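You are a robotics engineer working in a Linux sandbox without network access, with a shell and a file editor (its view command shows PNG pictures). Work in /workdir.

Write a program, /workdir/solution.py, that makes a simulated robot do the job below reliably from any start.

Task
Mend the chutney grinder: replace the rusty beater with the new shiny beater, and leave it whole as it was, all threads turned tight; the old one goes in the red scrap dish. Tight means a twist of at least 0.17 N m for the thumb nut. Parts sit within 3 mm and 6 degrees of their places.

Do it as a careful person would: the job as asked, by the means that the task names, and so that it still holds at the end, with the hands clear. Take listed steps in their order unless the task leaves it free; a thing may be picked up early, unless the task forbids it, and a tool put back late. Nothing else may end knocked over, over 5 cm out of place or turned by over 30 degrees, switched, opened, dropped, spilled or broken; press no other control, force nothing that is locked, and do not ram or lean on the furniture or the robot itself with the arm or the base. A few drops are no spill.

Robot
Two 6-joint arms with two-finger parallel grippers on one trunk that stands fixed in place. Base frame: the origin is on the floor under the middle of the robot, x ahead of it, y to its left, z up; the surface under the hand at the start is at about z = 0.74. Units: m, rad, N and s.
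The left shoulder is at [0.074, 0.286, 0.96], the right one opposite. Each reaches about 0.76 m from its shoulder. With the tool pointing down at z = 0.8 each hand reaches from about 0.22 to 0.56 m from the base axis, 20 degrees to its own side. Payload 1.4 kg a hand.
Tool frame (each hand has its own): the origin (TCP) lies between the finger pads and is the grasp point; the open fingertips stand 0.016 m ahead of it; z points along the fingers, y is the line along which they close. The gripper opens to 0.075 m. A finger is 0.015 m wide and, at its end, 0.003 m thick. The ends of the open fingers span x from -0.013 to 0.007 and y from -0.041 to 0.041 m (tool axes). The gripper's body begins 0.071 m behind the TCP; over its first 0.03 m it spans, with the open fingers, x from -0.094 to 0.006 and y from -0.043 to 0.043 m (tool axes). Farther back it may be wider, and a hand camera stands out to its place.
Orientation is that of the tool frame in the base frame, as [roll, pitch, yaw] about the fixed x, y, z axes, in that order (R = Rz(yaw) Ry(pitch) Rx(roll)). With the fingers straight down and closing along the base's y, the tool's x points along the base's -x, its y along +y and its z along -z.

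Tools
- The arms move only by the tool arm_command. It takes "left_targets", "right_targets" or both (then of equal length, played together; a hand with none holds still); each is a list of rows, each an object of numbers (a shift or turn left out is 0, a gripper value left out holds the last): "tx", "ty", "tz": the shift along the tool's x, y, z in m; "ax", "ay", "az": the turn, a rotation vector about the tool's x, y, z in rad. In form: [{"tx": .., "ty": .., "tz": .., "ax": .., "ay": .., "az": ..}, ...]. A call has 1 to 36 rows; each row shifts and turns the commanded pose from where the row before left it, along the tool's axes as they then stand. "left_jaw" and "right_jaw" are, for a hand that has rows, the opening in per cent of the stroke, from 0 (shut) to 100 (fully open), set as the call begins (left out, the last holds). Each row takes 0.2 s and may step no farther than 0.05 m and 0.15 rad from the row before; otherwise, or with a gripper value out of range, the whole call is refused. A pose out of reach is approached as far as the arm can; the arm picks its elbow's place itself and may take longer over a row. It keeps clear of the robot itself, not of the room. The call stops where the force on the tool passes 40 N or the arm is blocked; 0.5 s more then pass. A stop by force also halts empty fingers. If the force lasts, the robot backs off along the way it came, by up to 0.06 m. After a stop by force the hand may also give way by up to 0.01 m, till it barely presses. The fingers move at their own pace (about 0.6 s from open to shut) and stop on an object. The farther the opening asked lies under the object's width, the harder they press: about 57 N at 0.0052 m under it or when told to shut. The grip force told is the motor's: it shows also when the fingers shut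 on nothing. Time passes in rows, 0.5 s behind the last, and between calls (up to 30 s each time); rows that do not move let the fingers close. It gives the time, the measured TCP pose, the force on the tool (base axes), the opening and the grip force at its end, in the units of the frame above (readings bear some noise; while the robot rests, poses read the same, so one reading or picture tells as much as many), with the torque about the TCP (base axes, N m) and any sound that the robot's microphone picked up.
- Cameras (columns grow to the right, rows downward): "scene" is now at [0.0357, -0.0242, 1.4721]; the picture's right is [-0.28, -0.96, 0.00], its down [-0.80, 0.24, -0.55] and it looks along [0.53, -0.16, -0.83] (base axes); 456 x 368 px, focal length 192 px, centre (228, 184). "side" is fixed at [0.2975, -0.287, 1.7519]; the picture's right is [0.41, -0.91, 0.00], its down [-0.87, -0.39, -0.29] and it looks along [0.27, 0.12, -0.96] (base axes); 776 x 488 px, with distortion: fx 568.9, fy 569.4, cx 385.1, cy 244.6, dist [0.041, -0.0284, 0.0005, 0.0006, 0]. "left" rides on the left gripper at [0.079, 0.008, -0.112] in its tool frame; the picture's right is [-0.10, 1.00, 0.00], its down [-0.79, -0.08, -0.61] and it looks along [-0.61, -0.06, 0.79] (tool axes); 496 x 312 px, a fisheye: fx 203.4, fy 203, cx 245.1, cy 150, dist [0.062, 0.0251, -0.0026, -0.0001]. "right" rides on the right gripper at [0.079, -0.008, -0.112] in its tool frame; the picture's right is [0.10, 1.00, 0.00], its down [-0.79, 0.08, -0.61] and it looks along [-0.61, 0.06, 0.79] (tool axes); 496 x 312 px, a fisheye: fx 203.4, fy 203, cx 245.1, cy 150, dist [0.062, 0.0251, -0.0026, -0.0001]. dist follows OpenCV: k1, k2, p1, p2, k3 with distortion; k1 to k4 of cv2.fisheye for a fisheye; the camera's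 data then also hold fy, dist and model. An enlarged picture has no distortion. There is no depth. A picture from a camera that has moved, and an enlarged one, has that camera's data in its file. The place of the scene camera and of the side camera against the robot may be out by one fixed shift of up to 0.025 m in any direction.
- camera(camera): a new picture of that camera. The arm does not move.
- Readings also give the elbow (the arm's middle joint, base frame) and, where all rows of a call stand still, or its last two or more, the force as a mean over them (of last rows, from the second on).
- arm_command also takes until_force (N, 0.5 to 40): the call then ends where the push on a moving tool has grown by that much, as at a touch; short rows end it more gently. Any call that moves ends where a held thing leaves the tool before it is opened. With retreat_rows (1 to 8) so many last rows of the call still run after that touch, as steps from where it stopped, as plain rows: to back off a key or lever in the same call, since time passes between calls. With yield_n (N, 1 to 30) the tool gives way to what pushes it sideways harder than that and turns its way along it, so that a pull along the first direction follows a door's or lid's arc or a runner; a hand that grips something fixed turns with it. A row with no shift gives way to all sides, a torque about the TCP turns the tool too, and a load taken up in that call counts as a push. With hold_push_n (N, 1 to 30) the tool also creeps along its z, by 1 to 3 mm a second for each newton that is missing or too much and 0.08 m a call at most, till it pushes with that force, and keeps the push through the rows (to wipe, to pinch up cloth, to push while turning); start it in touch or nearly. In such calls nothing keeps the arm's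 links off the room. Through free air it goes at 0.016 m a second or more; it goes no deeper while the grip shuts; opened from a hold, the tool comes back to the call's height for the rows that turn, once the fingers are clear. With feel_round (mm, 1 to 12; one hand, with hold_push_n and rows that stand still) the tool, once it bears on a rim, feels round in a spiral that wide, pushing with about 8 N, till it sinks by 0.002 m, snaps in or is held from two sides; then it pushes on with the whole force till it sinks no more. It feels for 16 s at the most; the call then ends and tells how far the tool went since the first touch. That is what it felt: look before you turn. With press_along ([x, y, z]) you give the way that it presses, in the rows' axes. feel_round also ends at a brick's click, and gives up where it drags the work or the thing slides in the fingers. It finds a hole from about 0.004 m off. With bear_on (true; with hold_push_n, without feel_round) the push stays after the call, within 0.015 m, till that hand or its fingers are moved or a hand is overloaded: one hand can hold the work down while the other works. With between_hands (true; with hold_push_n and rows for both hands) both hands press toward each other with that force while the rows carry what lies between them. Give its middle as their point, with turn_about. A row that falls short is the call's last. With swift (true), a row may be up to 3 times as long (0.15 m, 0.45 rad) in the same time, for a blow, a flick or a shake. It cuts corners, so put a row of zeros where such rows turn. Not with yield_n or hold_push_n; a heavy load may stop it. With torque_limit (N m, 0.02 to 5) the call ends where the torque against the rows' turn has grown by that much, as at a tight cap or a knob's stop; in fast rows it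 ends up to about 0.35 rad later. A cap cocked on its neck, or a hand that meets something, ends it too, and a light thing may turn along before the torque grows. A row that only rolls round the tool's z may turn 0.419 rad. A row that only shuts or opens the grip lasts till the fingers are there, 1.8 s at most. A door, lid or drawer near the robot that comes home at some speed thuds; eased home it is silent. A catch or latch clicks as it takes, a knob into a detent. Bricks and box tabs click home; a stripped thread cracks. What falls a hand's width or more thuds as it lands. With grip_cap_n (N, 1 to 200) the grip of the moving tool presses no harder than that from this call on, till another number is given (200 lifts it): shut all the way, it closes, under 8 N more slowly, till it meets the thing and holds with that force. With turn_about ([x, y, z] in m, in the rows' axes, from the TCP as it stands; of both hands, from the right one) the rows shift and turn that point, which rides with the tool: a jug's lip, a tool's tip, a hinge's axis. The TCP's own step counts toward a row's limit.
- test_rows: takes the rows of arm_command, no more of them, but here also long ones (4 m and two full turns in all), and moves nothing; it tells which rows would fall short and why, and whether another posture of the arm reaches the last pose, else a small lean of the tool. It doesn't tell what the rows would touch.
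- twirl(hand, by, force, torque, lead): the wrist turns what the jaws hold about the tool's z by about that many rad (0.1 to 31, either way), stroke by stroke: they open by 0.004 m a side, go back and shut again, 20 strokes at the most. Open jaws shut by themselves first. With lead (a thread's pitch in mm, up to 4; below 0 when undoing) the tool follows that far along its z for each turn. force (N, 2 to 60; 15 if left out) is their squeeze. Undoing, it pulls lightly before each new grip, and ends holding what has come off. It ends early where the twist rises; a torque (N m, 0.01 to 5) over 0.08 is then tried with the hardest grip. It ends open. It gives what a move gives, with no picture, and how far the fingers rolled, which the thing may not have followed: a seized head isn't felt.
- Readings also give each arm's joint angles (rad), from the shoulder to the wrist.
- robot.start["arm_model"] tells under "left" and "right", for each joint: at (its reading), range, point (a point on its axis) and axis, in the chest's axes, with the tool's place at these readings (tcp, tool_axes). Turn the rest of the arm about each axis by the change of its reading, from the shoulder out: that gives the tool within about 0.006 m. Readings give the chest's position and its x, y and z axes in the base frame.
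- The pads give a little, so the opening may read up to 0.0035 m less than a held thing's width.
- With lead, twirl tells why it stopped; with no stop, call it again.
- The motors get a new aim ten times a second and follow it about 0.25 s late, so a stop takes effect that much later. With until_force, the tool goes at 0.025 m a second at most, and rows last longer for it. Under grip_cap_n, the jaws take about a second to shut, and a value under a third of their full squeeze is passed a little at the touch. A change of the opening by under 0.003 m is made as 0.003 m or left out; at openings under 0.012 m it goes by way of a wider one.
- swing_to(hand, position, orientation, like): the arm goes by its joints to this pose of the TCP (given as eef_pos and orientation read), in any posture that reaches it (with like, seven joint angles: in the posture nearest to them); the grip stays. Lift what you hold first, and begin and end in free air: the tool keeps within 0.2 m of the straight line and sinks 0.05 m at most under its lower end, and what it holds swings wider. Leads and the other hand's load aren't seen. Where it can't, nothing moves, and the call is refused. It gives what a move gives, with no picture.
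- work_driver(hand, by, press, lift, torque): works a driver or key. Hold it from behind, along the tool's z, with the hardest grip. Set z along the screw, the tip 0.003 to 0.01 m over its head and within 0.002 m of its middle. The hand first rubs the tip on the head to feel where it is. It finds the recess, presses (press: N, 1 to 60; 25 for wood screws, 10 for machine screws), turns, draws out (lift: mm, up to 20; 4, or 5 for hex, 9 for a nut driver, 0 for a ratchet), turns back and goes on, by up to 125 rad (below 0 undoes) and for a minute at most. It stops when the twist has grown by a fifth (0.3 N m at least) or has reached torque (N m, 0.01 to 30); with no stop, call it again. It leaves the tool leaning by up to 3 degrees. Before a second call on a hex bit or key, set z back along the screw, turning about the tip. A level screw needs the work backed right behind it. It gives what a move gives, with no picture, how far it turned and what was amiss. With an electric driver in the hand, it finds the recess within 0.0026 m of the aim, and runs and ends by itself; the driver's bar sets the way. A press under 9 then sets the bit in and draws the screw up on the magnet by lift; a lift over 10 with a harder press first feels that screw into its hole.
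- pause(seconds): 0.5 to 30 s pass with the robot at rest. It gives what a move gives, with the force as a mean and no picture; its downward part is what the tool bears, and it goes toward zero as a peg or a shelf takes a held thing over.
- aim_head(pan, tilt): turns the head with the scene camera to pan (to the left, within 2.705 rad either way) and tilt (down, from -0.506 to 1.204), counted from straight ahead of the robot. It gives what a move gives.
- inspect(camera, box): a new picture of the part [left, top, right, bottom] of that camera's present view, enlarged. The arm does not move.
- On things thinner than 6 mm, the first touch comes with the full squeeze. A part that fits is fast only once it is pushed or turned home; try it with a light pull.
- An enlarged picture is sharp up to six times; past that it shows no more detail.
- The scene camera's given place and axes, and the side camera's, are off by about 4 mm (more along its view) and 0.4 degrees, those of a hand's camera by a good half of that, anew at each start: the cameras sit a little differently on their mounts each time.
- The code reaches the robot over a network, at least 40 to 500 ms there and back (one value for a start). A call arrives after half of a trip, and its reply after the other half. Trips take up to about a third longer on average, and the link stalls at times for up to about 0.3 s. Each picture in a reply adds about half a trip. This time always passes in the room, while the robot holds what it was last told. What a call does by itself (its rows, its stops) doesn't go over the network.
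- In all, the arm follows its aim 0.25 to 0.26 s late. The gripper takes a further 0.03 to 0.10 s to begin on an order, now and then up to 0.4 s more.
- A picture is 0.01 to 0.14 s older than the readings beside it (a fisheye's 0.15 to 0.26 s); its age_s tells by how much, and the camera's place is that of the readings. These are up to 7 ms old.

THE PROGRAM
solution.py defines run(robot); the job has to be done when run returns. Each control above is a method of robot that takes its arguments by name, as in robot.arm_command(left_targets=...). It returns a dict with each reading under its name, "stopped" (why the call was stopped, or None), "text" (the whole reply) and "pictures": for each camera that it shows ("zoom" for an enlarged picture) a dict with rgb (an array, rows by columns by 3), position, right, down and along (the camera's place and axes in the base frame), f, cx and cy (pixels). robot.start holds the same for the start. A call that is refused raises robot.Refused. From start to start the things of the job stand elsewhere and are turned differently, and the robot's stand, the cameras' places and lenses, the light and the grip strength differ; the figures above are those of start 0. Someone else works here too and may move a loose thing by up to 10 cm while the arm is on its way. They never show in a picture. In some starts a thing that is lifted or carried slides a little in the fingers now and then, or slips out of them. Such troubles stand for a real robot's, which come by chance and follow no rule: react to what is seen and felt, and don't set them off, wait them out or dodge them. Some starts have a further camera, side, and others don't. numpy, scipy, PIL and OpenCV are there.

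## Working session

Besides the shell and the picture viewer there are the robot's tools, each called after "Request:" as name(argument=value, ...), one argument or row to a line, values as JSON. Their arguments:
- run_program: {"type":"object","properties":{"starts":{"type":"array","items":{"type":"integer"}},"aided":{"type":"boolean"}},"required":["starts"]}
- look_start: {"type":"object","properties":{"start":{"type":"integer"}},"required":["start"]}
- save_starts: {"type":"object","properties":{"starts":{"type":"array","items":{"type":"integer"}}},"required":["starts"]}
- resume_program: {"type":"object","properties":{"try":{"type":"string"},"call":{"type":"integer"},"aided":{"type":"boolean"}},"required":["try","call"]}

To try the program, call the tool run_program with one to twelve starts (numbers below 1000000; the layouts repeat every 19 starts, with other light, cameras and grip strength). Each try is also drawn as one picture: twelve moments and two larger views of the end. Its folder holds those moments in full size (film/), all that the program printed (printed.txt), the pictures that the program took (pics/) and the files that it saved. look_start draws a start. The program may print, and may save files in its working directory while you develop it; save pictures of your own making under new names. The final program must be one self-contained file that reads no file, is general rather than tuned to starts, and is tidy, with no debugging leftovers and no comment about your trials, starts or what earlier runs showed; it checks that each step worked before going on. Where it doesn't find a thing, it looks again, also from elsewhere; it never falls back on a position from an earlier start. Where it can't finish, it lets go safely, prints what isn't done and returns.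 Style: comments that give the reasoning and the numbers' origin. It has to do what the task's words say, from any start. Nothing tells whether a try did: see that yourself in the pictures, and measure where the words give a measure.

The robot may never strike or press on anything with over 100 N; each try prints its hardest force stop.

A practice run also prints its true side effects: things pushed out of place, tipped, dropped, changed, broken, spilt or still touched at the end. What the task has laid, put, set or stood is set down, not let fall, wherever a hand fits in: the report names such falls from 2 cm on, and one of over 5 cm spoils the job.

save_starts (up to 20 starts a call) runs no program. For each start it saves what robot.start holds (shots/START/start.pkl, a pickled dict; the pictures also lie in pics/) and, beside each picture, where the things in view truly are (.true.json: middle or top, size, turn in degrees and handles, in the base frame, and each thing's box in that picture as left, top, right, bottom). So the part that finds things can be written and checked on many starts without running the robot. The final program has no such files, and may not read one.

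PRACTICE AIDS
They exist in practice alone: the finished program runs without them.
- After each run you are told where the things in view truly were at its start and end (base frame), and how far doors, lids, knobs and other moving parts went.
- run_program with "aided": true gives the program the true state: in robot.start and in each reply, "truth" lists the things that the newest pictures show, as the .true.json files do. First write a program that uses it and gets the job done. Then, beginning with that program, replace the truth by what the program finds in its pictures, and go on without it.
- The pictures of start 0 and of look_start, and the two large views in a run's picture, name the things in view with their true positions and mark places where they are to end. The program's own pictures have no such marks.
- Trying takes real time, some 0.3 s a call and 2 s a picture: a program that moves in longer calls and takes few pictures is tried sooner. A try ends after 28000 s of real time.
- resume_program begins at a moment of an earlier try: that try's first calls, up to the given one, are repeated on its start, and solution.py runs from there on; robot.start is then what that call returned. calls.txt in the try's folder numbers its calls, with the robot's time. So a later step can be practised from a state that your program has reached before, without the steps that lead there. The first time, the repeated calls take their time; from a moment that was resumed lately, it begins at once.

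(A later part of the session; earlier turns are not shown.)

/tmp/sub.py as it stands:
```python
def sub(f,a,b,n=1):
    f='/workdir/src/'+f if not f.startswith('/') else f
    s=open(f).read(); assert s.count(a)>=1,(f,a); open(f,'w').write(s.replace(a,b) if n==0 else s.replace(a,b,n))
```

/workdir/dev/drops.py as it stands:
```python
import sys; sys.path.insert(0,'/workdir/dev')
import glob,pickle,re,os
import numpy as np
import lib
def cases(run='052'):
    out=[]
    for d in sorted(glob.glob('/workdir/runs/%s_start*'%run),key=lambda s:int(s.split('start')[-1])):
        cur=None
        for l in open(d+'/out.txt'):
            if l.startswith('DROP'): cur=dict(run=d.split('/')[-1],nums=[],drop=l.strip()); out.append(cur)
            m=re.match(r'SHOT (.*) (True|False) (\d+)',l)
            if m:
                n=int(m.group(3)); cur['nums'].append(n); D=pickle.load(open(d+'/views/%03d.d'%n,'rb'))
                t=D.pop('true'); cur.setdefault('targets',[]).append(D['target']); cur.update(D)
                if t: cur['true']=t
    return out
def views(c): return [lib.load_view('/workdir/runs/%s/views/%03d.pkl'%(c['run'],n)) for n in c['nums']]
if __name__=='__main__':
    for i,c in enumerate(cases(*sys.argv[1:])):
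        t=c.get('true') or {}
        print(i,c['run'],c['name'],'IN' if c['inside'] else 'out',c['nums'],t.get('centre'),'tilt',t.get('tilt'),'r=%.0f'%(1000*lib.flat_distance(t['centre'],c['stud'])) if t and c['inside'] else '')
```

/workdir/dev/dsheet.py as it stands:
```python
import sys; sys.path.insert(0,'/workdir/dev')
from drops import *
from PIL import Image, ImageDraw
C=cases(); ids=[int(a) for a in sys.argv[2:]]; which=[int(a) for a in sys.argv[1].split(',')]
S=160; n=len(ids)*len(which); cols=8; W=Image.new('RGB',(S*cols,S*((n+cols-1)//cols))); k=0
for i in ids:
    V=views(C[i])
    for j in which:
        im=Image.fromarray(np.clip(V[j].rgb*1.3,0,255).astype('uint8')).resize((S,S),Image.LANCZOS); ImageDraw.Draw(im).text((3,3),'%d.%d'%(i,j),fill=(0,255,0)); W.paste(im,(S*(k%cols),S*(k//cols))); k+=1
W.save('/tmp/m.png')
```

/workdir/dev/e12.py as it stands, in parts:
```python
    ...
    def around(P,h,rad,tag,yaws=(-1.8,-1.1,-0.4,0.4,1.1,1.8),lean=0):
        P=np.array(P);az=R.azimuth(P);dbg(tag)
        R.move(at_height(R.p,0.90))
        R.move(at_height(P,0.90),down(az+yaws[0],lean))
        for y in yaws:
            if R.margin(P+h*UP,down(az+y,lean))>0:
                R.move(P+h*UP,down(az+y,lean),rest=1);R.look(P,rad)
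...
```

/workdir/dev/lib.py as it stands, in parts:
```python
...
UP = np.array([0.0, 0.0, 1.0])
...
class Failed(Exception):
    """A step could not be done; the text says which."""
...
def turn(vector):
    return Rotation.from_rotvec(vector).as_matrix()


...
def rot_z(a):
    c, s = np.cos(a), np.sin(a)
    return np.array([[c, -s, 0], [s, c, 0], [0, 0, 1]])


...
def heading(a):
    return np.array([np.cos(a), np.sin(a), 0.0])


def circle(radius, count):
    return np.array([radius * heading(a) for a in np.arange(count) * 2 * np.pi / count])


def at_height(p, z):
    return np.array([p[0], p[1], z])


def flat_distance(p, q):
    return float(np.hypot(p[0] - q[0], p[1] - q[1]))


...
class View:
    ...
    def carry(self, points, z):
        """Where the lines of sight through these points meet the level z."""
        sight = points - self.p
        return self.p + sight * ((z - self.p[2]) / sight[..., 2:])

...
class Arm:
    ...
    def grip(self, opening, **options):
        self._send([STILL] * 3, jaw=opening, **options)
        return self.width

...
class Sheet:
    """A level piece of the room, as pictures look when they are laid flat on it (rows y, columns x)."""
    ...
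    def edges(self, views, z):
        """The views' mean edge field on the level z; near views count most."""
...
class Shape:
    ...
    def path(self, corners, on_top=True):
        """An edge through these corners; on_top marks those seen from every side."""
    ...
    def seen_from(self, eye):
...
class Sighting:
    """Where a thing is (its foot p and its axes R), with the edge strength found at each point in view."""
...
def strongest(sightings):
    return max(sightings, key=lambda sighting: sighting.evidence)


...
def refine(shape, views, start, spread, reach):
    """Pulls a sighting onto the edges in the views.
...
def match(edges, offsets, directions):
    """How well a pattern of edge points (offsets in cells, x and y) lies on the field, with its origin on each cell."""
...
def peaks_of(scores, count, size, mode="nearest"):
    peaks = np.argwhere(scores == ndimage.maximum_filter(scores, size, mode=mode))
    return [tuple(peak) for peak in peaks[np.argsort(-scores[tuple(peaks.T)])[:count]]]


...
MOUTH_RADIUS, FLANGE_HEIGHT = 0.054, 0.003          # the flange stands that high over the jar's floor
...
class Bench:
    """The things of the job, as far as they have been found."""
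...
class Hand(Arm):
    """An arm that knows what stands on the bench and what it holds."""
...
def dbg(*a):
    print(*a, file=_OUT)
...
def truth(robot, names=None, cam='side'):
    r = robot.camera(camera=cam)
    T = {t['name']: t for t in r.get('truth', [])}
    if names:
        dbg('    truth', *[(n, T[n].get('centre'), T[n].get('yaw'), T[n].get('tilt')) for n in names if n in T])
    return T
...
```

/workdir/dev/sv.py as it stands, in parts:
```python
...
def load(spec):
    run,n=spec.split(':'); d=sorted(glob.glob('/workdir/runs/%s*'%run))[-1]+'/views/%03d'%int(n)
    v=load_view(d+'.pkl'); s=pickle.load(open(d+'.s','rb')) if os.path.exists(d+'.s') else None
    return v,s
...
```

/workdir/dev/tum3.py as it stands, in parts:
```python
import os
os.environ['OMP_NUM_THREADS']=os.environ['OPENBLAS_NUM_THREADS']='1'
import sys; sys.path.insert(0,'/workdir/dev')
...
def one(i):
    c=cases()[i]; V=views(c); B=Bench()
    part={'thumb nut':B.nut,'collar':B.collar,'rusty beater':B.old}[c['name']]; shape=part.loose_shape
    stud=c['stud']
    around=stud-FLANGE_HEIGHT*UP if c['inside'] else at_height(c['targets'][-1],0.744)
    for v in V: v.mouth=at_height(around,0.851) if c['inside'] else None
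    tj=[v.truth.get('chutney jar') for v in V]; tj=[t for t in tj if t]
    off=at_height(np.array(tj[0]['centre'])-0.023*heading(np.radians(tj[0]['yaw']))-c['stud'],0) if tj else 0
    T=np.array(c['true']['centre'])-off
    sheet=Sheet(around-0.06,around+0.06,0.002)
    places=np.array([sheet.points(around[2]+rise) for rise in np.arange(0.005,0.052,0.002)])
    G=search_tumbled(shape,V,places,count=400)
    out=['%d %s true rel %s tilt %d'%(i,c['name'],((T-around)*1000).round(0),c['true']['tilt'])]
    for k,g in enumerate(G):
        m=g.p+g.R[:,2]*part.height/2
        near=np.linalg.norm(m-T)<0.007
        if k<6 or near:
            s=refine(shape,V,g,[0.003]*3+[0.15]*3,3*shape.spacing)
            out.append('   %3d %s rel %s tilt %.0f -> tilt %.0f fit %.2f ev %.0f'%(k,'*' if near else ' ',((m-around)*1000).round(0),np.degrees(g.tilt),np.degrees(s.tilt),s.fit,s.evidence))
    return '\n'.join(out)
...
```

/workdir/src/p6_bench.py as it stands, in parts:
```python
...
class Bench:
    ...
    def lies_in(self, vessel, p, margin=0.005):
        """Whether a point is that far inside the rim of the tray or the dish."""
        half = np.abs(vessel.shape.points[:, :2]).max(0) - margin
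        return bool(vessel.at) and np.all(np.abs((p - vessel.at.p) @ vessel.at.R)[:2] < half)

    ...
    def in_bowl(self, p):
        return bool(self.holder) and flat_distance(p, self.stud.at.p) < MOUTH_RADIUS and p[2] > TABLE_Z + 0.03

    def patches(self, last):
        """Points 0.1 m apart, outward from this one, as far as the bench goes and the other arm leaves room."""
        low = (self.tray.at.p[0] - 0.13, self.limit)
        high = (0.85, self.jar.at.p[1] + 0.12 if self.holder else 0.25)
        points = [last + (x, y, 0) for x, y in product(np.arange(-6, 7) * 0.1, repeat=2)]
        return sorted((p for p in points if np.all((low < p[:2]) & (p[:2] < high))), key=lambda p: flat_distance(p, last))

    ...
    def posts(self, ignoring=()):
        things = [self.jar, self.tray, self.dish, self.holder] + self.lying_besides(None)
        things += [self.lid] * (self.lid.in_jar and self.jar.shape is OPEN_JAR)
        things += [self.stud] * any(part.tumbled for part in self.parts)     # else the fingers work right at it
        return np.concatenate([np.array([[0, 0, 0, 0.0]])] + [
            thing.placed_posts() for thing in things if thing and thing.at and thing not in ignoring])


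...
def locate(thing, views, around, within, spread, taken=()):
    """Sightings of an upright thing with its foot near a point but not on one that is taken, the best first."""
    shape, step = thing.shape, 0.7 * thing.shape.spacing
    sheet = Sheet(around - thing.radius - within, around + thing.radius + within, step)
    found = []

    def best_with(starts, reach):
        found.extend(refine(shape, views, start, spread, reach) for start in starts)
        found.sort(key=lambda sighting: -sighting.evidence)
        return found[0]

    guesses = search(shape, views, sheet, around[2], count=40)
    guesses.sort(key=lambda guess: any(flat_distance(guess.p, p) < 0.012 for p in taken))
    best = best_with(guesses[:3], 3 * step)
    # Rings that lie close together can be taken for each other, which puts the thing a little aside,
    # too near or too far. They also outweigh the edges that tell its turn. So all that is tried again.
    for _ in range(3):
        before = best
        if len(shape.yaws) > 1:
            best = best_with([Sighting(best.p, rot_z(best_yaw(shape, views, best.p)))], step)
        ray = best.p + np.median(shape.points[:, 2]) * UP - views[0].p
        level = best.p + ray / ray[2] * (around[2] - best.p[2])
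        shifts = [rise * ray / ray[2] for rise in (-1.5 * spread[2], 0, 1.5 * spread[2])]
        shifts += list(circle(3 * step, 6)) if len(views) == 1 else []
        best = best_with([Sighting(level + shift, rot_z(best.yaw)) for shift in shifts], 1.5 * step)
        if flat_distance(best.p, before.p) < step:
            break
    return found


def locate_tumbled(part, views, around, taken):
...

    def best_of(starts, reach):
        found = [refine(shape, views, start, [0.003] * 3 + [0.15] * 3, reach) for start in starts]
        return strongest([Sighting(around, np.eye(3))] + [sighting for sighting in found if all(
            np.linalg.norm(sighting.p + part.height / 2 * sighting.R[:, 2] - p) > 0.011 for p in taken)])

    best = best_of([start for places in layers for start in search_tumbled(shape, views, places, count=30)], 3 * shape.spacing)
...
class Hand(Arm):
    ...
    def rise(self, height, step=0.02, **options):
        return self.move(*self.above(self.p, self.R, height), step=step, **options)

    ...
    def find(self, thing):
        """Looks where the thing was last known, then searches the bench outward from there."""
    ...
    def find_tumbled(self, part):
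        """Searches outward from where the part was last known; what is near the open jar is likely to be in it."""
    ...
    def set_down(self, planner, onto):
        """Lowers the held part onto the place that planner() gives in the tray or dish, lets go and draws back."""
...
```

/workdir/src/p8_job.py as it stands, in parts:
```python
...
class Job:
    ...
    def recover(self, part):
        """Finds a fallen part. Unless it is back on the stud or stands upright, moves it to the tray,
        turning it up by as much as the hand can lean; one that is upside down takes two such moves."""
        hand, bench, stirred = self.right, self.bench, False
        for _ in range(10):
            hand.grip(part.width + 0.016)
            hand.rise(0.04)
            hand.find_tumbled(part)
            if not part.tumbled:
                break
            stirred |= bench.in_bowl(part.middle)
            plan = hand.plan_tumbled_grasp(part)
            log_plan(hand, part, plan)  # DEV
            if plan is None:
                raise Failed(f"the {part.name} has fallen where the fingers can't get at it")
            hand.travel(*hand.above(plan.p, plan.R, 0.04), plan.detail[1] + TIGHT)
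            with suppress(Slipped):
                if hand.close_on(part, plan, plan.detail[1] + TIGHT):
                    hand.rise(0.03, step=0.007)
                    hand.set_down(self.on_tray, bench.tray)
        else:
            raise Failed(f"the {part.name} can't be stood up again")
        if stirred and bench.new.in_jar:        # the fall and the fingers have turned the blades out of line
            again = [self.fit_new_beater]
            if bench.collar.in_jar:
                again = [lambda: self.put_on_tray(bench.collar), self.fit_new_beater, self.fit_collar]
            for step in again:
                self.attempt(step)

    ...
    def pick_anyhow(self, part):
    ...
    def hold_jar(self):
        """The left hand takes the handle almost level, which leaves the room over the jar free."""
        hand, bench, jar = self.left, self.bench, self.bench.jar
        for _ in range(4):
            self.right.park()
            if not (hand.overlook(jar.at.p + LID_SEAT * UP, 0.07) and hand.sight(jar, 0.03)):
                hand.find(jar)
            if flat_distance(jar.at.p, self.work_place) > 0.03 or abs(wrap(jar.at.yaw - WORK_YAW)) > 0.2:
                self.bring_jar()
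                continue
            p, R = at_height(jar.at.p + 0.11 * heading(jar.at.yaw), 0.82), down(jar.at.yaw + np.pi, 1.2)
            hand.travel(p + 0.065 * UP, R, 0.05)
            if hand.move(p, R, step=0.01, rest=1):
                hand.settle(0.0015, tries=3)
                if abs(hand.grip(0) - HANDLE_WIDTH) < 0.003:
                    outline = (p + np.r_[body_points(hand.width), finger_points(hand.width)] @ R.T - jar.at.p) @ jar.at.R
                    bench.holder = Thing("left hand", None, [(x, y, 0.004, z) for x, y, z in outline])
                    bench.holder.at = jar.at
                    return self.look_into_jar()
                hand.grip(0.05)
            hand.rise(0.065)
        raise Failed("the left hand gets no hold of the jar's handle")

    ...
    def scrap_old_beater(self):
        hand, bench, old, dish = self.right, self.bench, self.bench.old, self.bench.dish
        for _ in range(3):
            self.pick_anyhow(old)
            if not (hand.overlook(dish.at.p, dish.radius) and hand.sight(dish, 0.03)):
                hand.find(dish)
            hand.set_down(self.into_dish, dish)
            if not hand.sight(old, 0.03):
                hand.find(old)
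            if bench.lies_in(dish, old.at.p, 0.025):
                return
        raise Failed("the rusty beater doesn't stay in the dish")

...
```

```bash
cd /workdir && sed -n 290,320p src/p6_bench.py; sed -n 60,233p src/p3_arm.py; cat dev/b.sh; cat dev/devrun.py 2>/dev/null; ls dev
```

```text
            solids.append(np.c_[normals, solid[:, 3] + normals @ self.hold.p + 0.001])
        return solids

    # ------------------------------------------------------------ finding room

    def clearance(self, poses, opening, ignoring=(), touching=False):
        """The least distance between the hand, with what it holds, and all else, over these poses.

        `touching` allows the fingers and what they hold down onto the bench.
        """
        posts, body = self.bench.posts([self.held, *ignoring]), body_points(opening)
        outline = np.r_[body, finger_points(opening)]
        if self.held:
            outline = np.r_[outline, self.hold.p + self.held.outline @ self.hold.R.T]
        least = np.inf
        for p, R in poses:
            points = p + outline @ R.T
            least = min(least, room_between(points, posts), points[:, 1].min() - self.bench.limit,
                        points[:len(body) if touching else None, 2].min() - TABLE_Z)
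        return least

    def best_of(self, plans, opening, ignoring=(), least=0.001):
        """The plan with most room less its cost, or None. 0.3 rad for each joint and 12 mm all round is ample."""
        best, best_worth = None, -np.inf
        plans = [plan._replace(cost=plan.cost + 0.03 * np.linalg.norm(turn_of(self.R.T @ plan.R))) for plan in plans]
        for plan in sorted(plans, key=lambda plan: plan.cost):
            room = min(self.margin(plan.p, plan.R) / 0.3, 1)
            if room > 0 and room - plan.cost > best_worth:
                room = min(room, (self.clearance([(plan.p, plan.R)], opening, ignoring, True) - least) / 0.012)
                if room > 0 and room - plan.cost > best_worth:
                    best, best_worth = plan, room - plan.cost
    def width(self):
        return self.reply[self.hand + "_width"]

    @property
    def force(self):
        return np.array(self.reply.get(self.hand + "_mean force", self.reply[self.hand + "_ft_force"]))

    @property
    def torque(self):
        return np.array(self.reply[self.hand + "_torque"])

    def margin(self, p, R):
        """How far the nearest joint stays from its stop at this pose (rad); negative if out of reach."""
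        q = self.errors.joints_for(np.asarray(p, float), R)
        if q is None:
            return -1.0
        # The stops hold for the readings and for the true angles alike. The elbow is straight at
        # 0.24 rad; under 0.5 rad the arm wanders by centimetres and friction reads as a large force.
        both = np.array([q, q + self.errors.x[:6]])
        return float(min((both - JOINT_LOW).min(), (JOINT_HIGH - both).min(), both[:, 2].min() - 0.5))

    @property
    def heard(self):
        return " ".join(line for line in self.reply["text"].splitlines() if line.startswith("heard"))

    def azimuth(self, p):
        base = shoulder(self.hand)
        return np.arctan2(p[1] - base[1], p[0] - base[0])

    # ------------------------------------------------------------ motion

    def _send(self, rows, jaw=None, **options):
        if jaw is not None:
            options[self.hand + "_jaw"] = float(np.clip(jaw / 0.075 * 100, 0, 100))
        self.steady = rows[-1] is STILL
        for first in range(0, len(rows), 36):
            self.reply = self.robot.arm_command(**{self.hand + "_targets": rows[first:first + 36]}, **options)
            log_call(self, rows[first:first + 36], options)  # DEV
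            if self.reply["stopped"] or "out of reach" in self.reply["text"]:
                self.aim_here()
                return False
        return True

    def _rows_through(self, joint_path):
        rows = []
        for q in joint_path:
            p, R = forward(self.hand, q)
            command = (p + self.trim, R)
            rows += rows_between(self.command, command)
            self.command = command
        return rows

    def _joints(self, p, R):
        q = self.errors.joints_for(p, R)
        if q is None or min((q - JOINT_LOW).min(), (JOINT_HIGH - q).min()) < -0.01:
            raise Failed(f"the {self.hand} hand can't reach {np.round(p, 3)}")
        return np.clip(q, JOINT_LOW + 0.002, JOINT_HIGH - 0.002)

    def line(self, start, goal, step=0.025, angle=0.12):
        """Poses along the straight way; the last joint's roll is spread evenly and never passes its stop."""
        joints = [self.errors.joints_for(*pose) for pose in (start, goal)]
        rolls = np.array([(self.joint_angles() if q is None else q)[5] * self.side for q in joints])
        bare = [(p, R @ rot_z(roll)) for (p, R), roll in zip((start, goal), rolls)]
        n = max(pieces(start, goal, step, angle), int(abs(rolls[1] - rolls[0]) / 0.14))
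        poses = [between(*bare, share) + (share,) for share in np.arange(1, n + 1) / n]
        return [(p, R @ rot_z(-np.interp(share, (0, 1), rolls))) for p, R, share in poses]

    def follow(self, poses, wait=0, rest=0, **options):
        """Moves the aim through the poses, between still rows; False if the call was stopped on the way."""
        if self.unsure:
            self.reset()
        if flat_distance(self.p, poses[-1][0]) > 0.01:
            self.trim = np.zeros(3)
        path = [self._joints(*pose) for pose in poses]
        self.p, self.R = poses[-1]
        return self._send([STILL] * wait + self._rows_through(path) + [STILL] * rest, **options)

    def move(self, p=None, R=None, step=0.025, angle=0.12, **options):
        goal = (self.p if p is None else np.array(p, float), self.R if R is None else R)
        return self.follow(self.line((self.p, self.R), goal, step, angle), **options)

    def swing(self, p, R, rest=0, **options):
        """Move by the joints, for free air: unlike a straight line, it can't run into a joint's stop."""
        if self.unsure:
            self.reset()
        p = np.array(p, float)
        a, b = inverse(self.hand, *self.command), self._joints(p, R)
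        if a is None:
            a = self.joint_angles()
        n = max(pieces((self.p, self.R), (p, R), 0.03, 0.13), int(np.abs(b - a).max() / 0.13) + 1)
        self.p, self.R, self.trim = p, R, np.zeros(3)
        return self._send(self._rows_through([a + (b - a) * (i + 1) / n for i in range(n)]) + [STILL] * rest,
                          **options)

    def reset(self):
        """Gives the robot the aim afresh, as a pose: rows only add to an aim that it keeps to itself."""
        q = self.errors.joints_for(self.p, self.R)
        self.command = forward(self.hand, np.clip(self.joint_angles() if q is None else q, JOINT_LOW, JOINT_HIGH))
        self.trim, self.unsure = np.zeros(3), False
        try:
            self.reply = self.robot.swing_to(
                hand=self.hand, position=self.command[0].tolist(), like=self.reply[self.hand + "_joint angles"],
                orientation=Rotation.from_matrix(self.command[1]).as_euler("xyz").tolist())
        except self.robot.Refused:
            dbg("   refused")  # DEV
            self.command = read_pose(self.reply, self.hand)
        log_call(self, [1], {"swing": 1})  # DEV

    def settle(self, within=0.0006, tries=4, upright=True):
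        """Friction leaves the hand up to 3 mm off its aim; in free air, nudges it the rest of the way."""
        for _ in range(tries):
            miss = (self.p - self.pose()[0]) * [1, 1, upright]
            if np.linalg.norm(miss) < within:
                return
            self.trim = np.clip(self.trim + 0.75 * miss, -0.005, 0.005)
            if not self.move(rest=1):
                return

    def grip(self, opening, **options):
        self._send([STILL] * 3, jaw=opening, **options)
        return self.width

    # ------------------------------------------------------------ looking

    def covers(self):
        """The solids, in the tool's axes, that hide part of the camera's view."""
        return gripper_solids(self.width)

    def lens_at(self, p, R):
        """The camera as it would stand at this tool pose."""
        place, axes = self.errors.camera_in_tool()
        self.lens.p, self.lens.R, self.lens.tool, self.lens.covers = p + R @ place, R @ axes, (p, R), self.covers()
        return self.lens

    def look(self, at=None, radius=0.0):
        """A picture from the hand's camera: the whole view, or enlarged round a point."""
        if not self.steady:     # the picture is 0.2 s older than its pose, and the arm trails by 0.25 s
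            self._send([STILL])
        if at is None:
            reply = self.robot.camera(camera=self.hand)
        else:
            lens = self.lens_at(*self.pose())
            # A box under 84 px would be enlarged more than the six times that are sharp.
            half = np.clip(radius * lens.f[0] / np.linalg.norm(at - lens.p), 42, 150)
            middle = np.clip(lens.project(at), half, lens.size - half)
            box = [int(v) for v in np.r_[middle - half, middle + half]]
            reply = self.robot.inspect(camera=self.hand, box=box)
        view = self.errors.place(View(reply["pictures"][self.hand if at is None else "zoom"]))
        view.covers = self.covers()
        log_view(self, view, reply.get("truth"))  # DEV
        return view

    # Poses for fitting the arm's errors: distance and bearing (toward the robot's middle) from the
    # arm's base, height, and the hand's yaw (from that bearing), lean and sideways tilt. Between them
    # they turn every joint well; all keep 0.06 m over the jar's lid and look at the table.
    SURVEY = [(0.24, 0.05, 0.99, 0.0, 0.0, 0.0), (0.40, 0.05, 0.97, -0.5, 0.35, 0.0),
              (0.44, 0.15, 0.96, 0.5, 0.3, -0.3), (0.38, 0.10, 0.96, 1.4, 0.0, -0.2),
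              (0.22, 0.30, 0.96, 0.9, -0.2, 0.0), (0.25, 0.70, 0.97, 0.1, 0.0, 0.35),
              (0.38, 0.75, 0.96, 0.4, 0.15, 0.0), (0.42, 0.60, 0.96, -0.5, 0.3, 0.3),
              (0.38, 0.65, 0.96, -1.5, 0.0, 0.2), (0.24, 0.75, 0.96, -1.1, -0.25, 0.0),
              (0.30, 0.40, 1.02, -0.4, 0.3, -0.35), (0.33, 0.35, 0.96, 0.0, 0.0, 0.0)]

    def survey(self, farther):
        """Pictures of the table from all the survey poses, with the camera raised by `farther` (rad)."""
        views = []
        for distance, bearing, z, yaw, lean, tilt in self.SURVEY:
            bearing *= -self.side
            p = at_height(shoulder(self.hand) + distance * heading(bearing), z + 0.1 * farther)
            R = down(bearing - self.side * yaw, lean + farther) @ rot_x(self.side * tilt)
            if self.margin(p, R) > 0 and self.swing(p, R, rest=2):
                views.append(self.look())
        return views


#!/bin/bash
cd /workdir; cat src/p[0-9]*.py dev/devlib.py dev/devrun.py "$@" > solution.py; cp solution.py dev/lib.py; python3 -m pyflakes solution.py 2>/dev/null | grep -v "imported but" ; python3 -c "import ast;ast.parse(open('/workdir/solution.py').read())"
NAMES = {'jar': 'chutney jar', 'tray': 'brass tray', 'lid': 'chutney jar lid', 'collar': 'sealing collar'}
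def true_foot(name, T):
    t = T.get(NAMES.get(name, name)) or T.get('red ' + name)
    if t is None: return None
    if 'centre' not in t: return at_height(t['top'], 0.74), t['yaw'], 0
    y = np.radians(t['yaw']); off = {'jar': 0.023, 'lid': 0.017}.get(name, 0)
    return np.array(t['centre']) - off * heading(y) - t['size'][2] / 2 * UP, t['yaw'], t['tilt']
def log_sighting(hand, thing, view, S, guess=None):
    T = view.truth if view is not None else TRUTH
    s = S[0] if S else None; t = true_foot(thing.name, T); guess = guess or thing.at
    if view is not None:
        pickle.dump(dict(name=thing.name, shape=[k for k, v in globals().items() if v is (thing.loose_shape if hand.held is thing else thing.shape)][0], S=[x.__dict__ for x in S], guess=guess and guess.__dict__, true=t), open('views/%03d.s' % view.num, 'wb'))
    if s is None: dbg('S', thing.name, 'none'); return
    dbg('S', hand.hand[0], 'v%s' % getattr(view, 'num', '-'), thing.name + ('*' if hand.held is thing else ''), s.p, 'y%.0f t%.1f' % tuple(np.degrees([s.yaw, s.tilt])), 'fit', [round(float(x.fit), 2) for x in S],
        'dguess', '' if guess is None else ((s.p - guess.p) * 1000).round(1), 'dtrue', '' if t is None else '%s y%.0f t%d' % (((s.p - t[0]) * 1000).round(1), np.degrees(wrap(s.yaw - np.radians(t[1]), np.pi)), t[2]))
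def save_state(job, i):
    class P(pickle.Pickler):
        def persistent_id(self, o):
            if o is job.right.robot: return 'robot'
            if isinstance(o, Shape): return [k for k, v in globals().items() if v is o][0]
            if isinstance(o, type) and o.__name__ in globals() and globals()[o.__name__] is o and o.__module__ == Job.__module__: return o.__name__
    for v in getattr(job, 'views', []): v.fields = {}
    t = max(job.left.reply['t'], job.right.reply['t'])
    with open('state_%02d.pkl' % i, 'wb') as f: P(f).dump((t, i, job))
def load_state(robot, f):
    class U(pickle.Unpickler):
        def persistent_load(self, k): return robot if k == 'robot' else globals()[k]
    return U(open(f, 'rb')).load()
def run(robot):
    import traceback
    first = 0
    if robot.start['t'] > 1:
        f = open('/workdir/dev/resume.txt').read().strip(); t, first, job = load_state(robot, f); dbg('resumed', f, t, robot.start['t'])
    else:
        job = Job(robot)
    stop = int(open('/workdir/dev/stop.txt').read()) if os.path.exists('/workdir/dev/stop.txt') else 99
    for i, (what, step) in enumerate(job.steps()):
        if i < first: continue
        if i >= stop: return
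        if i: save_state(job, i)
        dbg('STEP', i, what, 't%.1f' % max(job.left.reply['t'], job.right.reply['t']), 'cpu %.0f' % time.process_time())
        try: globals().get("before_step", lambda *a: 0)(job, i); job.attempt(step)
        except Exception:
            dbg('ERROR', traceback.format_exc()); print('failed at', what, traceback.format_exc()[-300:]); job.let_go_safely(); return
    dbg('DONE'); print('done')
__pycache__
b.sh
base.py
build.sh
cam.py
devlib.py
devrun.py
drops.py
dsheet.py
e1.py
e10.py
e11.py
e12.py
e2.py
e20.py
e21.py
e22.py
e3.py
e30.py
e4.py
e5.py
e6.py
e7.py
e8.py
e9.py
ends.py
feas.py
final.sh
final_a.py
final_b.py
fit.py
hooks.py
kin.py
lay.py
lib.py
mock.py
mont.py
o.sh
odd.py
ov.py
reg.py
resume.txt
rp.py
s.sh
sfm.py
sheet.py
slips.py
src_ctx5
src_ctx6
src_ctx7
src_ctx8
src_ctx9
sub.py
sv.py
top.py
tt.py
tum.py
tum2.py
tum3.py
unused.py
vm.py
x1.py
```

```bash
cd /workdir && python3 - <<'EOF'
import sys; sys.path.insert(0,'dev')
from sub import sub
sub('p6_bench.py','''    def best_of(starts, reach):
        found = [refine(shape, views, start, [0.003] * 3 + [0.15] * 3, reach) for start in starts]
        return strongest([Sighting(around, np.eye(3))] + [sighting for sighting in found if all(
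            np.linalg.norm(sighting.p + part.height / 2 * sighting.R[:, 2] - p) > 0.011 for p in taken)])
''','''    def possible(at):
        middle, lowest = at.p + part.height / 2 * at.R[:, 2], at.p[2] + (part.outline @ at.R[2]).min()
        return lowest > around[2] - 0.006 and all(np.linalg.norm(middle - p) > 0.011 for p in taken)

    def best_of(starts, reach):
        found = [refine(shape, views, start, [0.003] * 3 + [0.15] * 3, reach) for start in starts]
        return strongest([Sighting(around, np.eye(3)), *filter(possible, found)])
''')
sub('p6_bench.py','''        things += [self.stud] * any(part.tumbled for part in self.parts)     # else the fingers work right at it
''','''        if any(part.tumbled and self.in_bowl(part.middle) for part in self.parts):
            things.append(self.stud)        # at other times the fingers work right at it
''')
sub('p6_bench.py','''    def patches(self, last):''','''    @property
    def scrapped(self):
        return self.lies_in(self.dish, self.old.middle, 0.025)

    def patches(self, last):''')
sub('p8_job.py','''        """Finds a fallen part. Unless it is back on the stud or stands upright, moves it to the tray,
        turning it up by as much as the hand can lean; one that is upside down takes two such moves."""
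        hand, bench, stirred = self.right, self.bench, False
        for _ in range(10):
            hand.grip(part.width + 0.016)
            hand.rise(0.04)
            hand.find_tumbled(part)
            if not part.tumbled:
                break
            stirred |= bench.in_bowl(part.middle)
''','''        """Finds a fallen part. Unless it is back on the stud or stands upright, moves it to the tray,
        turning it up by as much as the hand can lean; one that is upside down takes two such moves.
        The rusty beater's second move is to the dish, where it may lie any way up."""
        hand, bench, stirred = self.right, self.bench, False
        for moves in range(10):
            hand.grip(part.width + 0.016)
            hand.rise(0.04)
            hand.find_tumbled(part)
            if not part.tumbled or part is bench.old and bench.scrapped:
                break
            stirred |= bench.in_bowl(part.middle)
''')
sub('p8_job.py','''                    hand.set_down(self.on_tray, bench.tray)
        else:
            raise Failed(f"the {part.name} can't be stood up again")''','''                    if part is bench.old and moves:
                        hand.set_down(self.into_dish, bench.dish)
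                    else:
                        hand.set_down(self.on_tray, bench.tray)
        else:
            raise Failed(f"the {part.name} can't be stood up again")''')
sub('p8_job.py','''        for _ in range(3):
            self.pick_anyhow(old)
''','''        for _ in range(4):
            if bench.scrapped:
                return
            self.pick_anyhow(old)
''')
sub('p8_job.py','''                hand.find(old)
            if bench.lies_in(dish, old.at.p, 0.025):
                return
''','''                self.recover(old)
''')
EOF
python3 - <<'EOF'
import pickle,os
for n in range(19):
    f='/workdir/shots/%d/start.pkl'%n
    if os.path.exists(f):
        s=pickle.load(open(f,'rb')); print(n,s['left_eef_pos'],s['right_eef_pos'])
EOF
ls runs/052_start0 | head -30; cat dev/stop.txt 2>/dev/null
```

```text
0 [0.2674, 0.0571, 1.0048] [0.3116, -0.2855, 1.0048]
1 [0.2689, 0.0535, 1.0045] [0.3248, -0.2241, 1.0044]
2 [0.3074, 0.1304, 1.0046] [0.2594, -0.0888, 1.0046]
3 [0.2556, 0.4647, 1.0283] [0.3099, -0.127, 1.0046]
4 [0.2616, 0.456, 1.0032] [0.2956, -0.1547, 1.0048]
5 [0.2577, 0.0948, 1.0044] [0.32, -0.2287, 1.0049]
6 [0.2837, 0.4238, 1.0017] [0.2834, -0.1758, 1.029]
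7 [0.2672, 0.4501, 1.0017] [0.3081, -0.1322, 1.0046]
8 [0.2591, 0.0848, 1.0046] [0.312, -0.2419, 1.0047]
9 [0.284, 0.4267, 1.0037] [0.2813, -0.1804, 1.0329]
10 [0.3069, 0.1317, 1.0048] [0.2887, -0.1678, 1.0048]
11 [0.3028, 0.1371, 1.0049] [0.2982, -0.1521, 1.0047]
12 [0.3011, 0.1447, 1.0048] [0.312, -0.1233, 1.0048]
13 [0.2792, 0.0324, 1.0034] [0.2891, -0.1672, 1.0049]
14 [0.263, 0.0733, 1.0047] [0.3205, -0.2308, 1.0046]
15 [0.2621, 0.0804, 1.0046] [0.2848, -0.1739, 1.0046]
16 [0.2903, 0.4148, 1.0043] [0.2808, -0.181, 1.0046]
17 [0.2595, 0.0887, 1.0042] [0.324, -0.2254, 1.0048]
18 [0.254, 0.4688, 1.0024] [0.2619, -0.0818, 1.0047]
calls.txt
cmds.pkl
film
film.png
out.txt
pics
printed.txt
solution.py
state_20.pkl
state_21.pkl
state_22.pkl
views
```

```bash
cd /workdir && python3 - <<'EOF'
import sys; sys.path.insert(0,'dev')
from sub import sub
sub('p8_job.py','''        The rusty beater's second move is to the dish, where it may lie any way up."""''','''        Once out of the jar, the rusty beater goes straight to the dish, where it may lie any way up."""''')
sub('p8_job.py','''        for moves in range(10):
            hand.grip(part.width + 0.016)''','''        for _ in range(10):
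            hand.grip(part.width + 0.016)''')
sub('p8_job.py','''                    if part is bench.old and moves:
''','''                    if part is bench.old and not bench.in_bowl(part.middle):
''')
EOF
cat > dev/e31.py <<'EOF'

# (step, share of the carry at which the fingers are opened)
PLANS = {
 0: [(5, 0.15), (8, 0.4)], 1: [(5, 0.25), (9, 0.95)], 2: [(6, 0.15), (10, 0.95)], 3: [(6, 0.25), (8, 0.95)],
 4: [(7, 0.1), (10, 0.85)], 5: [(7, 0.2), (9, 0.85)], 6: [(5, 0.6), (10, 0.5)], 7: [(4, 0.3), (9, 0.5)],
 8: [(7, 0.7), (12, 0.5)], 9: [(10, 0.9)], 10: [(1, 0.5), (6, 0.6)], 11: [(9, 0.9), (10, 1.0)]}
_ARMED = []
def _which(robot):
    return min(range(19), key=lambda n: np.abs(np.array(pickle.load(open('/workdir/shots/%d/start.pkl' % n, 'rb'))['right_eef_pos']) - robot.start['right_eef_pos']).sum())
def before_step(job, i):
    if not hasattr(job, 'drops'):
        job.drops = dict(PLANS[_which(job.right.robot) % 12]); dbg('NOTE plan', job.drops)
    _ARMED[:] = [job.drops[i]] if i in job.drops else []
_follow = Hand.follow
def _dropping(self, poses, **o):
    if _ARMED and self.held and not self.held.in_jar and flat_distance(self.p, poses[-1][0]) > 0.05:
        share = _ARMED.pop(); d = np.array([flat_distance(p, self.p) for p, _ in poses])
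        n = int(np.argmax(d >= share * d[-1] - 1e-6)) + 1
        _follow(self, poses[:max(n - 1, 1)])
        dbg('NOTE DROP', self.held.name, share, self.p, self.bench.holder and flat_distance(self.p, self.bench.stud.at.p))
        held, self.held = self.held, None
        _follow(self, poses[n - 1:n + 3], jaw=self.width + 0.012, rest=2)
        self.held = held
        self.grip(0)
        dbg('NOTE still held?', self.width)
    return _follow(self, poses, **o)
Hand.follow = _dropping
EOF
dev/b.sh dev/e31.py && python3 dev/tum2.py 27 && python3 dev/mock.py 0 5 2>&1 | cut -c1-600
```

```text
27 BAD collar out d=[57.  6. -5.] tilt 115/90 fit 0.60 seen 1 stud 0 tum 1 cpu 9 | cost 0.96 yaw -1.56 lean -0.20 side 0.42 w 0.009 room 9.1 margin 0.59 | down tilt 90 lean 0.30 cost 3.19 cpu 0+1
0 |1 G[L0.50 r0.6 m0.33 c57] P[L0.50 r0.0 m1.08 c19] |2 jar:rf0.00 |3 vis:jar0.55 |4 G[L0.00 r-1.4 m0.42 c39] P[L0.00 r0.3 m0.59 c11] |5 P[L0.00 r0.0 m0.97 c17] |6 G[L0.30 r-0.8 m0.89 c9] P[L0.30 r0.0 m0.93 c19] |7 G[L0.38 r0.2 m1.16 c4] P[L0.60 r0.0 m0.31 c14 fall2] |8 G[L0.38 r0.0 m1.24 c23] room1.16/4 |9 G[L0.30 r0.8 m0.98 c15] room1.01/9 |10 G[L0.00 r0.4 m0.98 c15] room0.30/7 |11 |12 G[L0.00 r0.3 m0.59 c26] |13 jar:rf0.00 worst 0.14 0.10 t637 looks44 cpu4
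5 |1 G[L0.35 r-0.1 m0.48 c43] P[L0.35 r0.0 m1.00 c19] |2 jar:rf0.25 |3 vis:jar0.55 |4 G[L0.00 r-1.4 m0.42 c39] P[L0.00 r-0.3 m0.86 c13] |5 P[L0.00 r0.0 m0.83 c15] |6 G[L0.30 r0.0 m1.01 c9] P[L0.30 r0.0 m0.69 c13] |7 G[L0.38 r0.2 m1.16 c4] P[L0.40 r0.0 m0.52 c15 fall0] |8 G[L0.38 r0.0 m0.96 c18] room1.16/4 |9 G[L0.30 r0.0 m0.69 c13] room1.01/9 |10 G[L0.00 r0.2 m0.82 c13] room0.30/7 |11 |12 G[L0.00 r-0.3 m0.86 c14] |13 jar:rf0.25 worst 0.14 0.10 t629 looks44 cpu4
```

```bash
cd /workdir && python3 dev/dsheet.py 0,1,2,3 27 && grep -n "SHOT collar\|SHOT thumb" runs/052_start8/out.txt | cut -c1-150
```

```text
209:SHOT thumb nut True 36 ([0.447, -0.082, 0.795], -60.0, 180) [ 0.4151 -0.0897  0.7897] [ 0.3514 -0.127   0.9847]
213:SHOT thumb nut True 37 ([0.447, -0.082, 0.795], -60.0, 180) [ 0.4151 -0.0897  0.7897] [ 0.3556 -0.0439  0.9824]
217:SHOT thumb nut True 38 ([0.447, -0.082, 0.795], -60.0, 180) [ 0.4151 -0.0897  0.7897] [ 0.4257 -0.1628  0.9821]
221:SHOT thumb nut True 39 ([0.447, -0.082, 0.795], -60.0, 180) [ 0.4151 -0.0897  0.7897] [ 0.3414 -0.0845  0.9835]
241:SHOT collar False 41 ([0.466, -0.29, 0.754], -164.0, 90) [ 0.4142 -0.088   0.7897] [ 0.3312 -0.2331  0.9418]
245:SHOT collar False 42 ([0.466, -0.29, 0.754], -164.0, 90) [ 0.4142 -0.088   0.7897] [ 0.4322 -0.2128  0.9413]
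249:SHOT collar False 43 ([0.466, -0.29, 0.754], -164.0, 90) [ 0.4142 -0.088   0.7897] [ 0.4391 -0.3508  0.9399]
253:SHOT collar False 44 ([0.466, -0.29, 0.754], -164.0, 90) [ 0.4142 -0.088   0.7897] [ 0.4003 -0.2419  0.9405]
```

View /tmp/m.png

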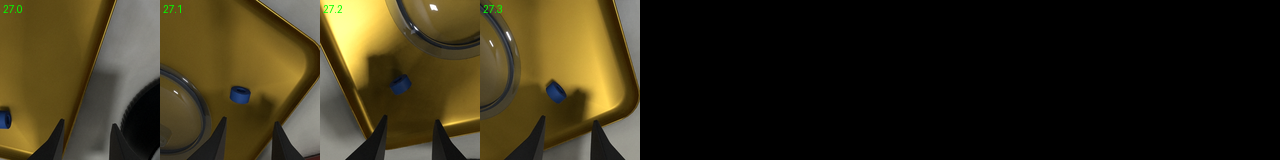

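```bash
cd /workdir && sed -i 's/np.arange(0.005,0.052,0.002)/np.arange(0.004,0.017,0.002)/' dev/tum3.py && python3 dev/tum3.py 27 18 | head -40
```

```text
27 collar true rel [-2. -4. 10.] tilt 90
     0 * rel [ 0. -6. 14.] tilt 15 -> tilt 21 fit 0.43 ev 67
     1   rel [ 2. -8.  6.] tilt 0 -> tilt 17 fit 0.43 ev 68
     2   rel [56. -2.  4.] tilt 75 -> tilt 65 fit 0.58 ev 166
     3   rel [54.  0. 10.] tilt 75 -> tilt 65 fit 0.60 ev 175
     4   rel [50.  2. 16.] tilt 105 -> tilt 115 fit 0.61 ev 173
     5   rel [52. 32.  8.] tilt 105 -> tilt 110 fit 0.53 ev 111
18 collar true rel [-36.   6.  10.] tilt 90
     0   rel [34. 16.  6.] tilt 75 -> tilt 62 fit 0.41 ev 78
     1   rel [30. 14. 14.] tilt 75 -> tilt 69 fit 0.39 ev 61
     2   rel [36. 12.  4.] tilt 75 -> tilt 62 fit 0.42 ev 87
     3   rel [32.  8. 12.] tilt 120 -> tilt 118 fit 0.40 ev 65
     4   rel [30.  8. 16.] tilt 60 -> tilt 61 fit 0.43 ev 86
     5   rel [38. 26. 10.] tilt 105 -> tilt 115 fit 0.41 ev 66
   164 * rel [-36.   2.  12.] tilt 75 -> tilt 85 fit 0.64 ev 110
   170 * rel [-36.   4.   8.] tilt 75 -> tilt 86 fit 0.67 ev 116
   176 * rel [-40.   4.   8.] tilt 90 -> tilt 81 fit 0.39 ev 26
```

```bash
cd /workdir && cat > dev/tum4.py <<'EOF'
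import os
os.environ['OMP_NUM_THREADS']=os.environ['OPENBLAS_NUM_THREADS']='1'
import sys; sys.path.insert(0,'/workdir/dev')
from drops import *
from lib import *
import time
cv2.setNumThreads(1)
def F(e,p): return cv2.filter2D(np.ascontiguousarray(e),-1,np.ascontiguousarray(p),borderType=cv2.BORDER_CONSTANT)
VAR=['raw','iso','iso.5','norm','normiso','chance.1']
def st(shape, views, places):
    around, middle = places.mean((0, 1, 2)), shape.points[:, 2].max() / 2 * UP
    reach = np.ptp(places[..., 0]) / 2 + 0.04
    sheet = Sheet(around - reach, around + reach, 1.2 * shape.spacing)
    fields = [sheet.edges([view], around[2]) for view in views]
    cells = [np.clip(sheet.cells(view.carry(places, around[2]) - around + reach), 0, len(sheet.x) - 2) for view in views]
    turns = [turn(tilt * axis) @ rot_z(yaw) for tilt in np.linspace(0, np.pi, 13)
             for axis in circle(1, int(24 * np.sin(tilt)) + 1) for yaw in shape.yaws[::3]]
    scores, best = np.zeros((len(VAR),)+places.shape[:3])-99, np.zeros((len(VAR),)+places.shape[:3], int)
    for i, R in enumerate(turns):
        score = A = n = 0
        for view, field, cell in zip(views, fields, cells):
            points, tangents = shape.seen_from((view.p - around) @ R + middle)
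            at, ahead = (view.carry(around + (p - middle) @ R.T, around[2]) for p in (points, points + 1e-5 * tangents))
            directions = (ahead - at) / np.maximum(np.linalg.norm(ahead - at, axis=1, keepdims=True), 1e-5)
            off=sheet.cells(at - around); half=np.abs(off).max()
            score = score + match(field, off, directions)[cell[..., 1], cell[..., 0]]
            P=np.zeros((2*half+1,2*half+1),np.float32); np.add.at(P,tuple(off.T[::-1]+half),(directions**2).sum(1))
            A=A+(F(field.real,P)+1j*F(field.imag,P))[cell[..., 1], cell[..., 0]]; n+=P.sum()
        A=np.abs(A)
        S=np.array([score,score-A,score-.5*A,score/np.sqrt(n),(score-A)/np.sqrt(n),score-.1*n])
        best[S > scores], scores = i, np.maximum(S, scores)
    return [[Sighting(places[peak] - turns[b[peak]] @ middle, turns[b[peak]]) for peak in peaks_of(s, 200, 3)] for s,b in zip(scores,best)]
def one(i):
    c=cases()[i]; V=views(c); B=Bench()
    part={'thumb nut':B.nut,'collar':B.collar,'rusty beater':B.old}[c['name']]; shape=part.loose_shape
    stud=c['stud']
    around=stud-FLANGE_HEIGHT*UP if c['inside'] else at_height(c['targets'][-1],0.744)
    for v in V: v.mouth=at_height(around,0.851) if c['inside'] else None
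    tj=[v.truth.get('chutney jar') for v in V]; tj=[t for t in tj if t]
    off=at_height(np.array(tj[0]['centre'])-0.023*heading(np.radians(tj[0]['yaw']))-c['stud'],0) if tj else 0
    T=np.array(c['true']['centre'])-off
    sheet=Sheet(around-0.06,around+0.06,0.002)
    low=min((0.004,0.018,0.038),key=lambda l:abs(around[2]+l+0.006-T[2]))
    places=np.array([sheet.points(around[2]+low+rise) for rise in np.arange(7)*0.002])
    out=[]
    for G in st(shape,V,places):
        r='-'
        for k,g in enumerate(G):
            if np.linalg.norm(g.p+g.R[:,2]*part.height/2-T)<0.009:
                s=refine(shape,V,g,[0.003]*3+[0.15]*3,3*shape.spacing); t=np.degrees(s.tilt)
                if s.fit>0.5 and min(abs(t-c['true']['tilt']),abs(180-t-c['true']['tilt']))<15: r=k; break
        out.append('%8s'%r)
    return '%2d %-12s %3d %3s'%(i,c['name'],c['true']['tilt'],'IN' if c['inside'] else '')+''.join(out)
if __name__=='__main__':
    from multiprocessing import Pool
    print(' '*23+''.join('%8s'%v for v in VAR))
    with Pool(2) as P:
        for r in P.imap(one,[int(a) for a in sys.argv[1:]]): print(r,flush=True)
EOF
time python3 dev/tum4.py 27 18 9 30 33 26 35 0 4 11 14 23 20 21 13 37 19 25
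```

```text
                            raw     iso   iso.5    norm normisochance.1
27 collar        90           -       -       -       0       -       0
18 collar        90  IN     164       -       -     158       -     155
 9 collar         0  IN       0       0       0       7       0       3
30 collar        90  IN       0       -       -       0       -       0
33 collar        90  IN       0       -       -       0       -       0
26 thumb nut    180  IN       -       -       -       -       -       -
35 thumb nut    180  IN       1       2       1       2       -       1
 0 thumb nut    149  IN       1       -       -       1       -       1
 4 thumb nut    180  IN       0       0       0       1       0       0
11 thumb nut    168  IN       0       0       0       0       1       0
14 thumb nut    161  IN       1       1       -       -       1       1
23 thumb nut    180  IN       0       0       0       -       0       -
20 thumb nut    180           0       0       0       0       0       0
21 collar         0  IN       0       0       0       0       0       0
13 rusty beater 107  IN       -       -       -       -       -       -
37 rusty beater  62  IN       -       -       -       -       -       -
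19 rusty beater  11  IN       -       -       -       -       -       -
25 rusty beater  48  IN       0       -       0       0       -       0
real	2m19.343s
user	4m33.750s
sys	0m0.463s
```

```bash
cd /workdir && dev/b.sh dev/e31.py && ls dev/stop.txt 2>/dev/null
```

```text
(no output)
```

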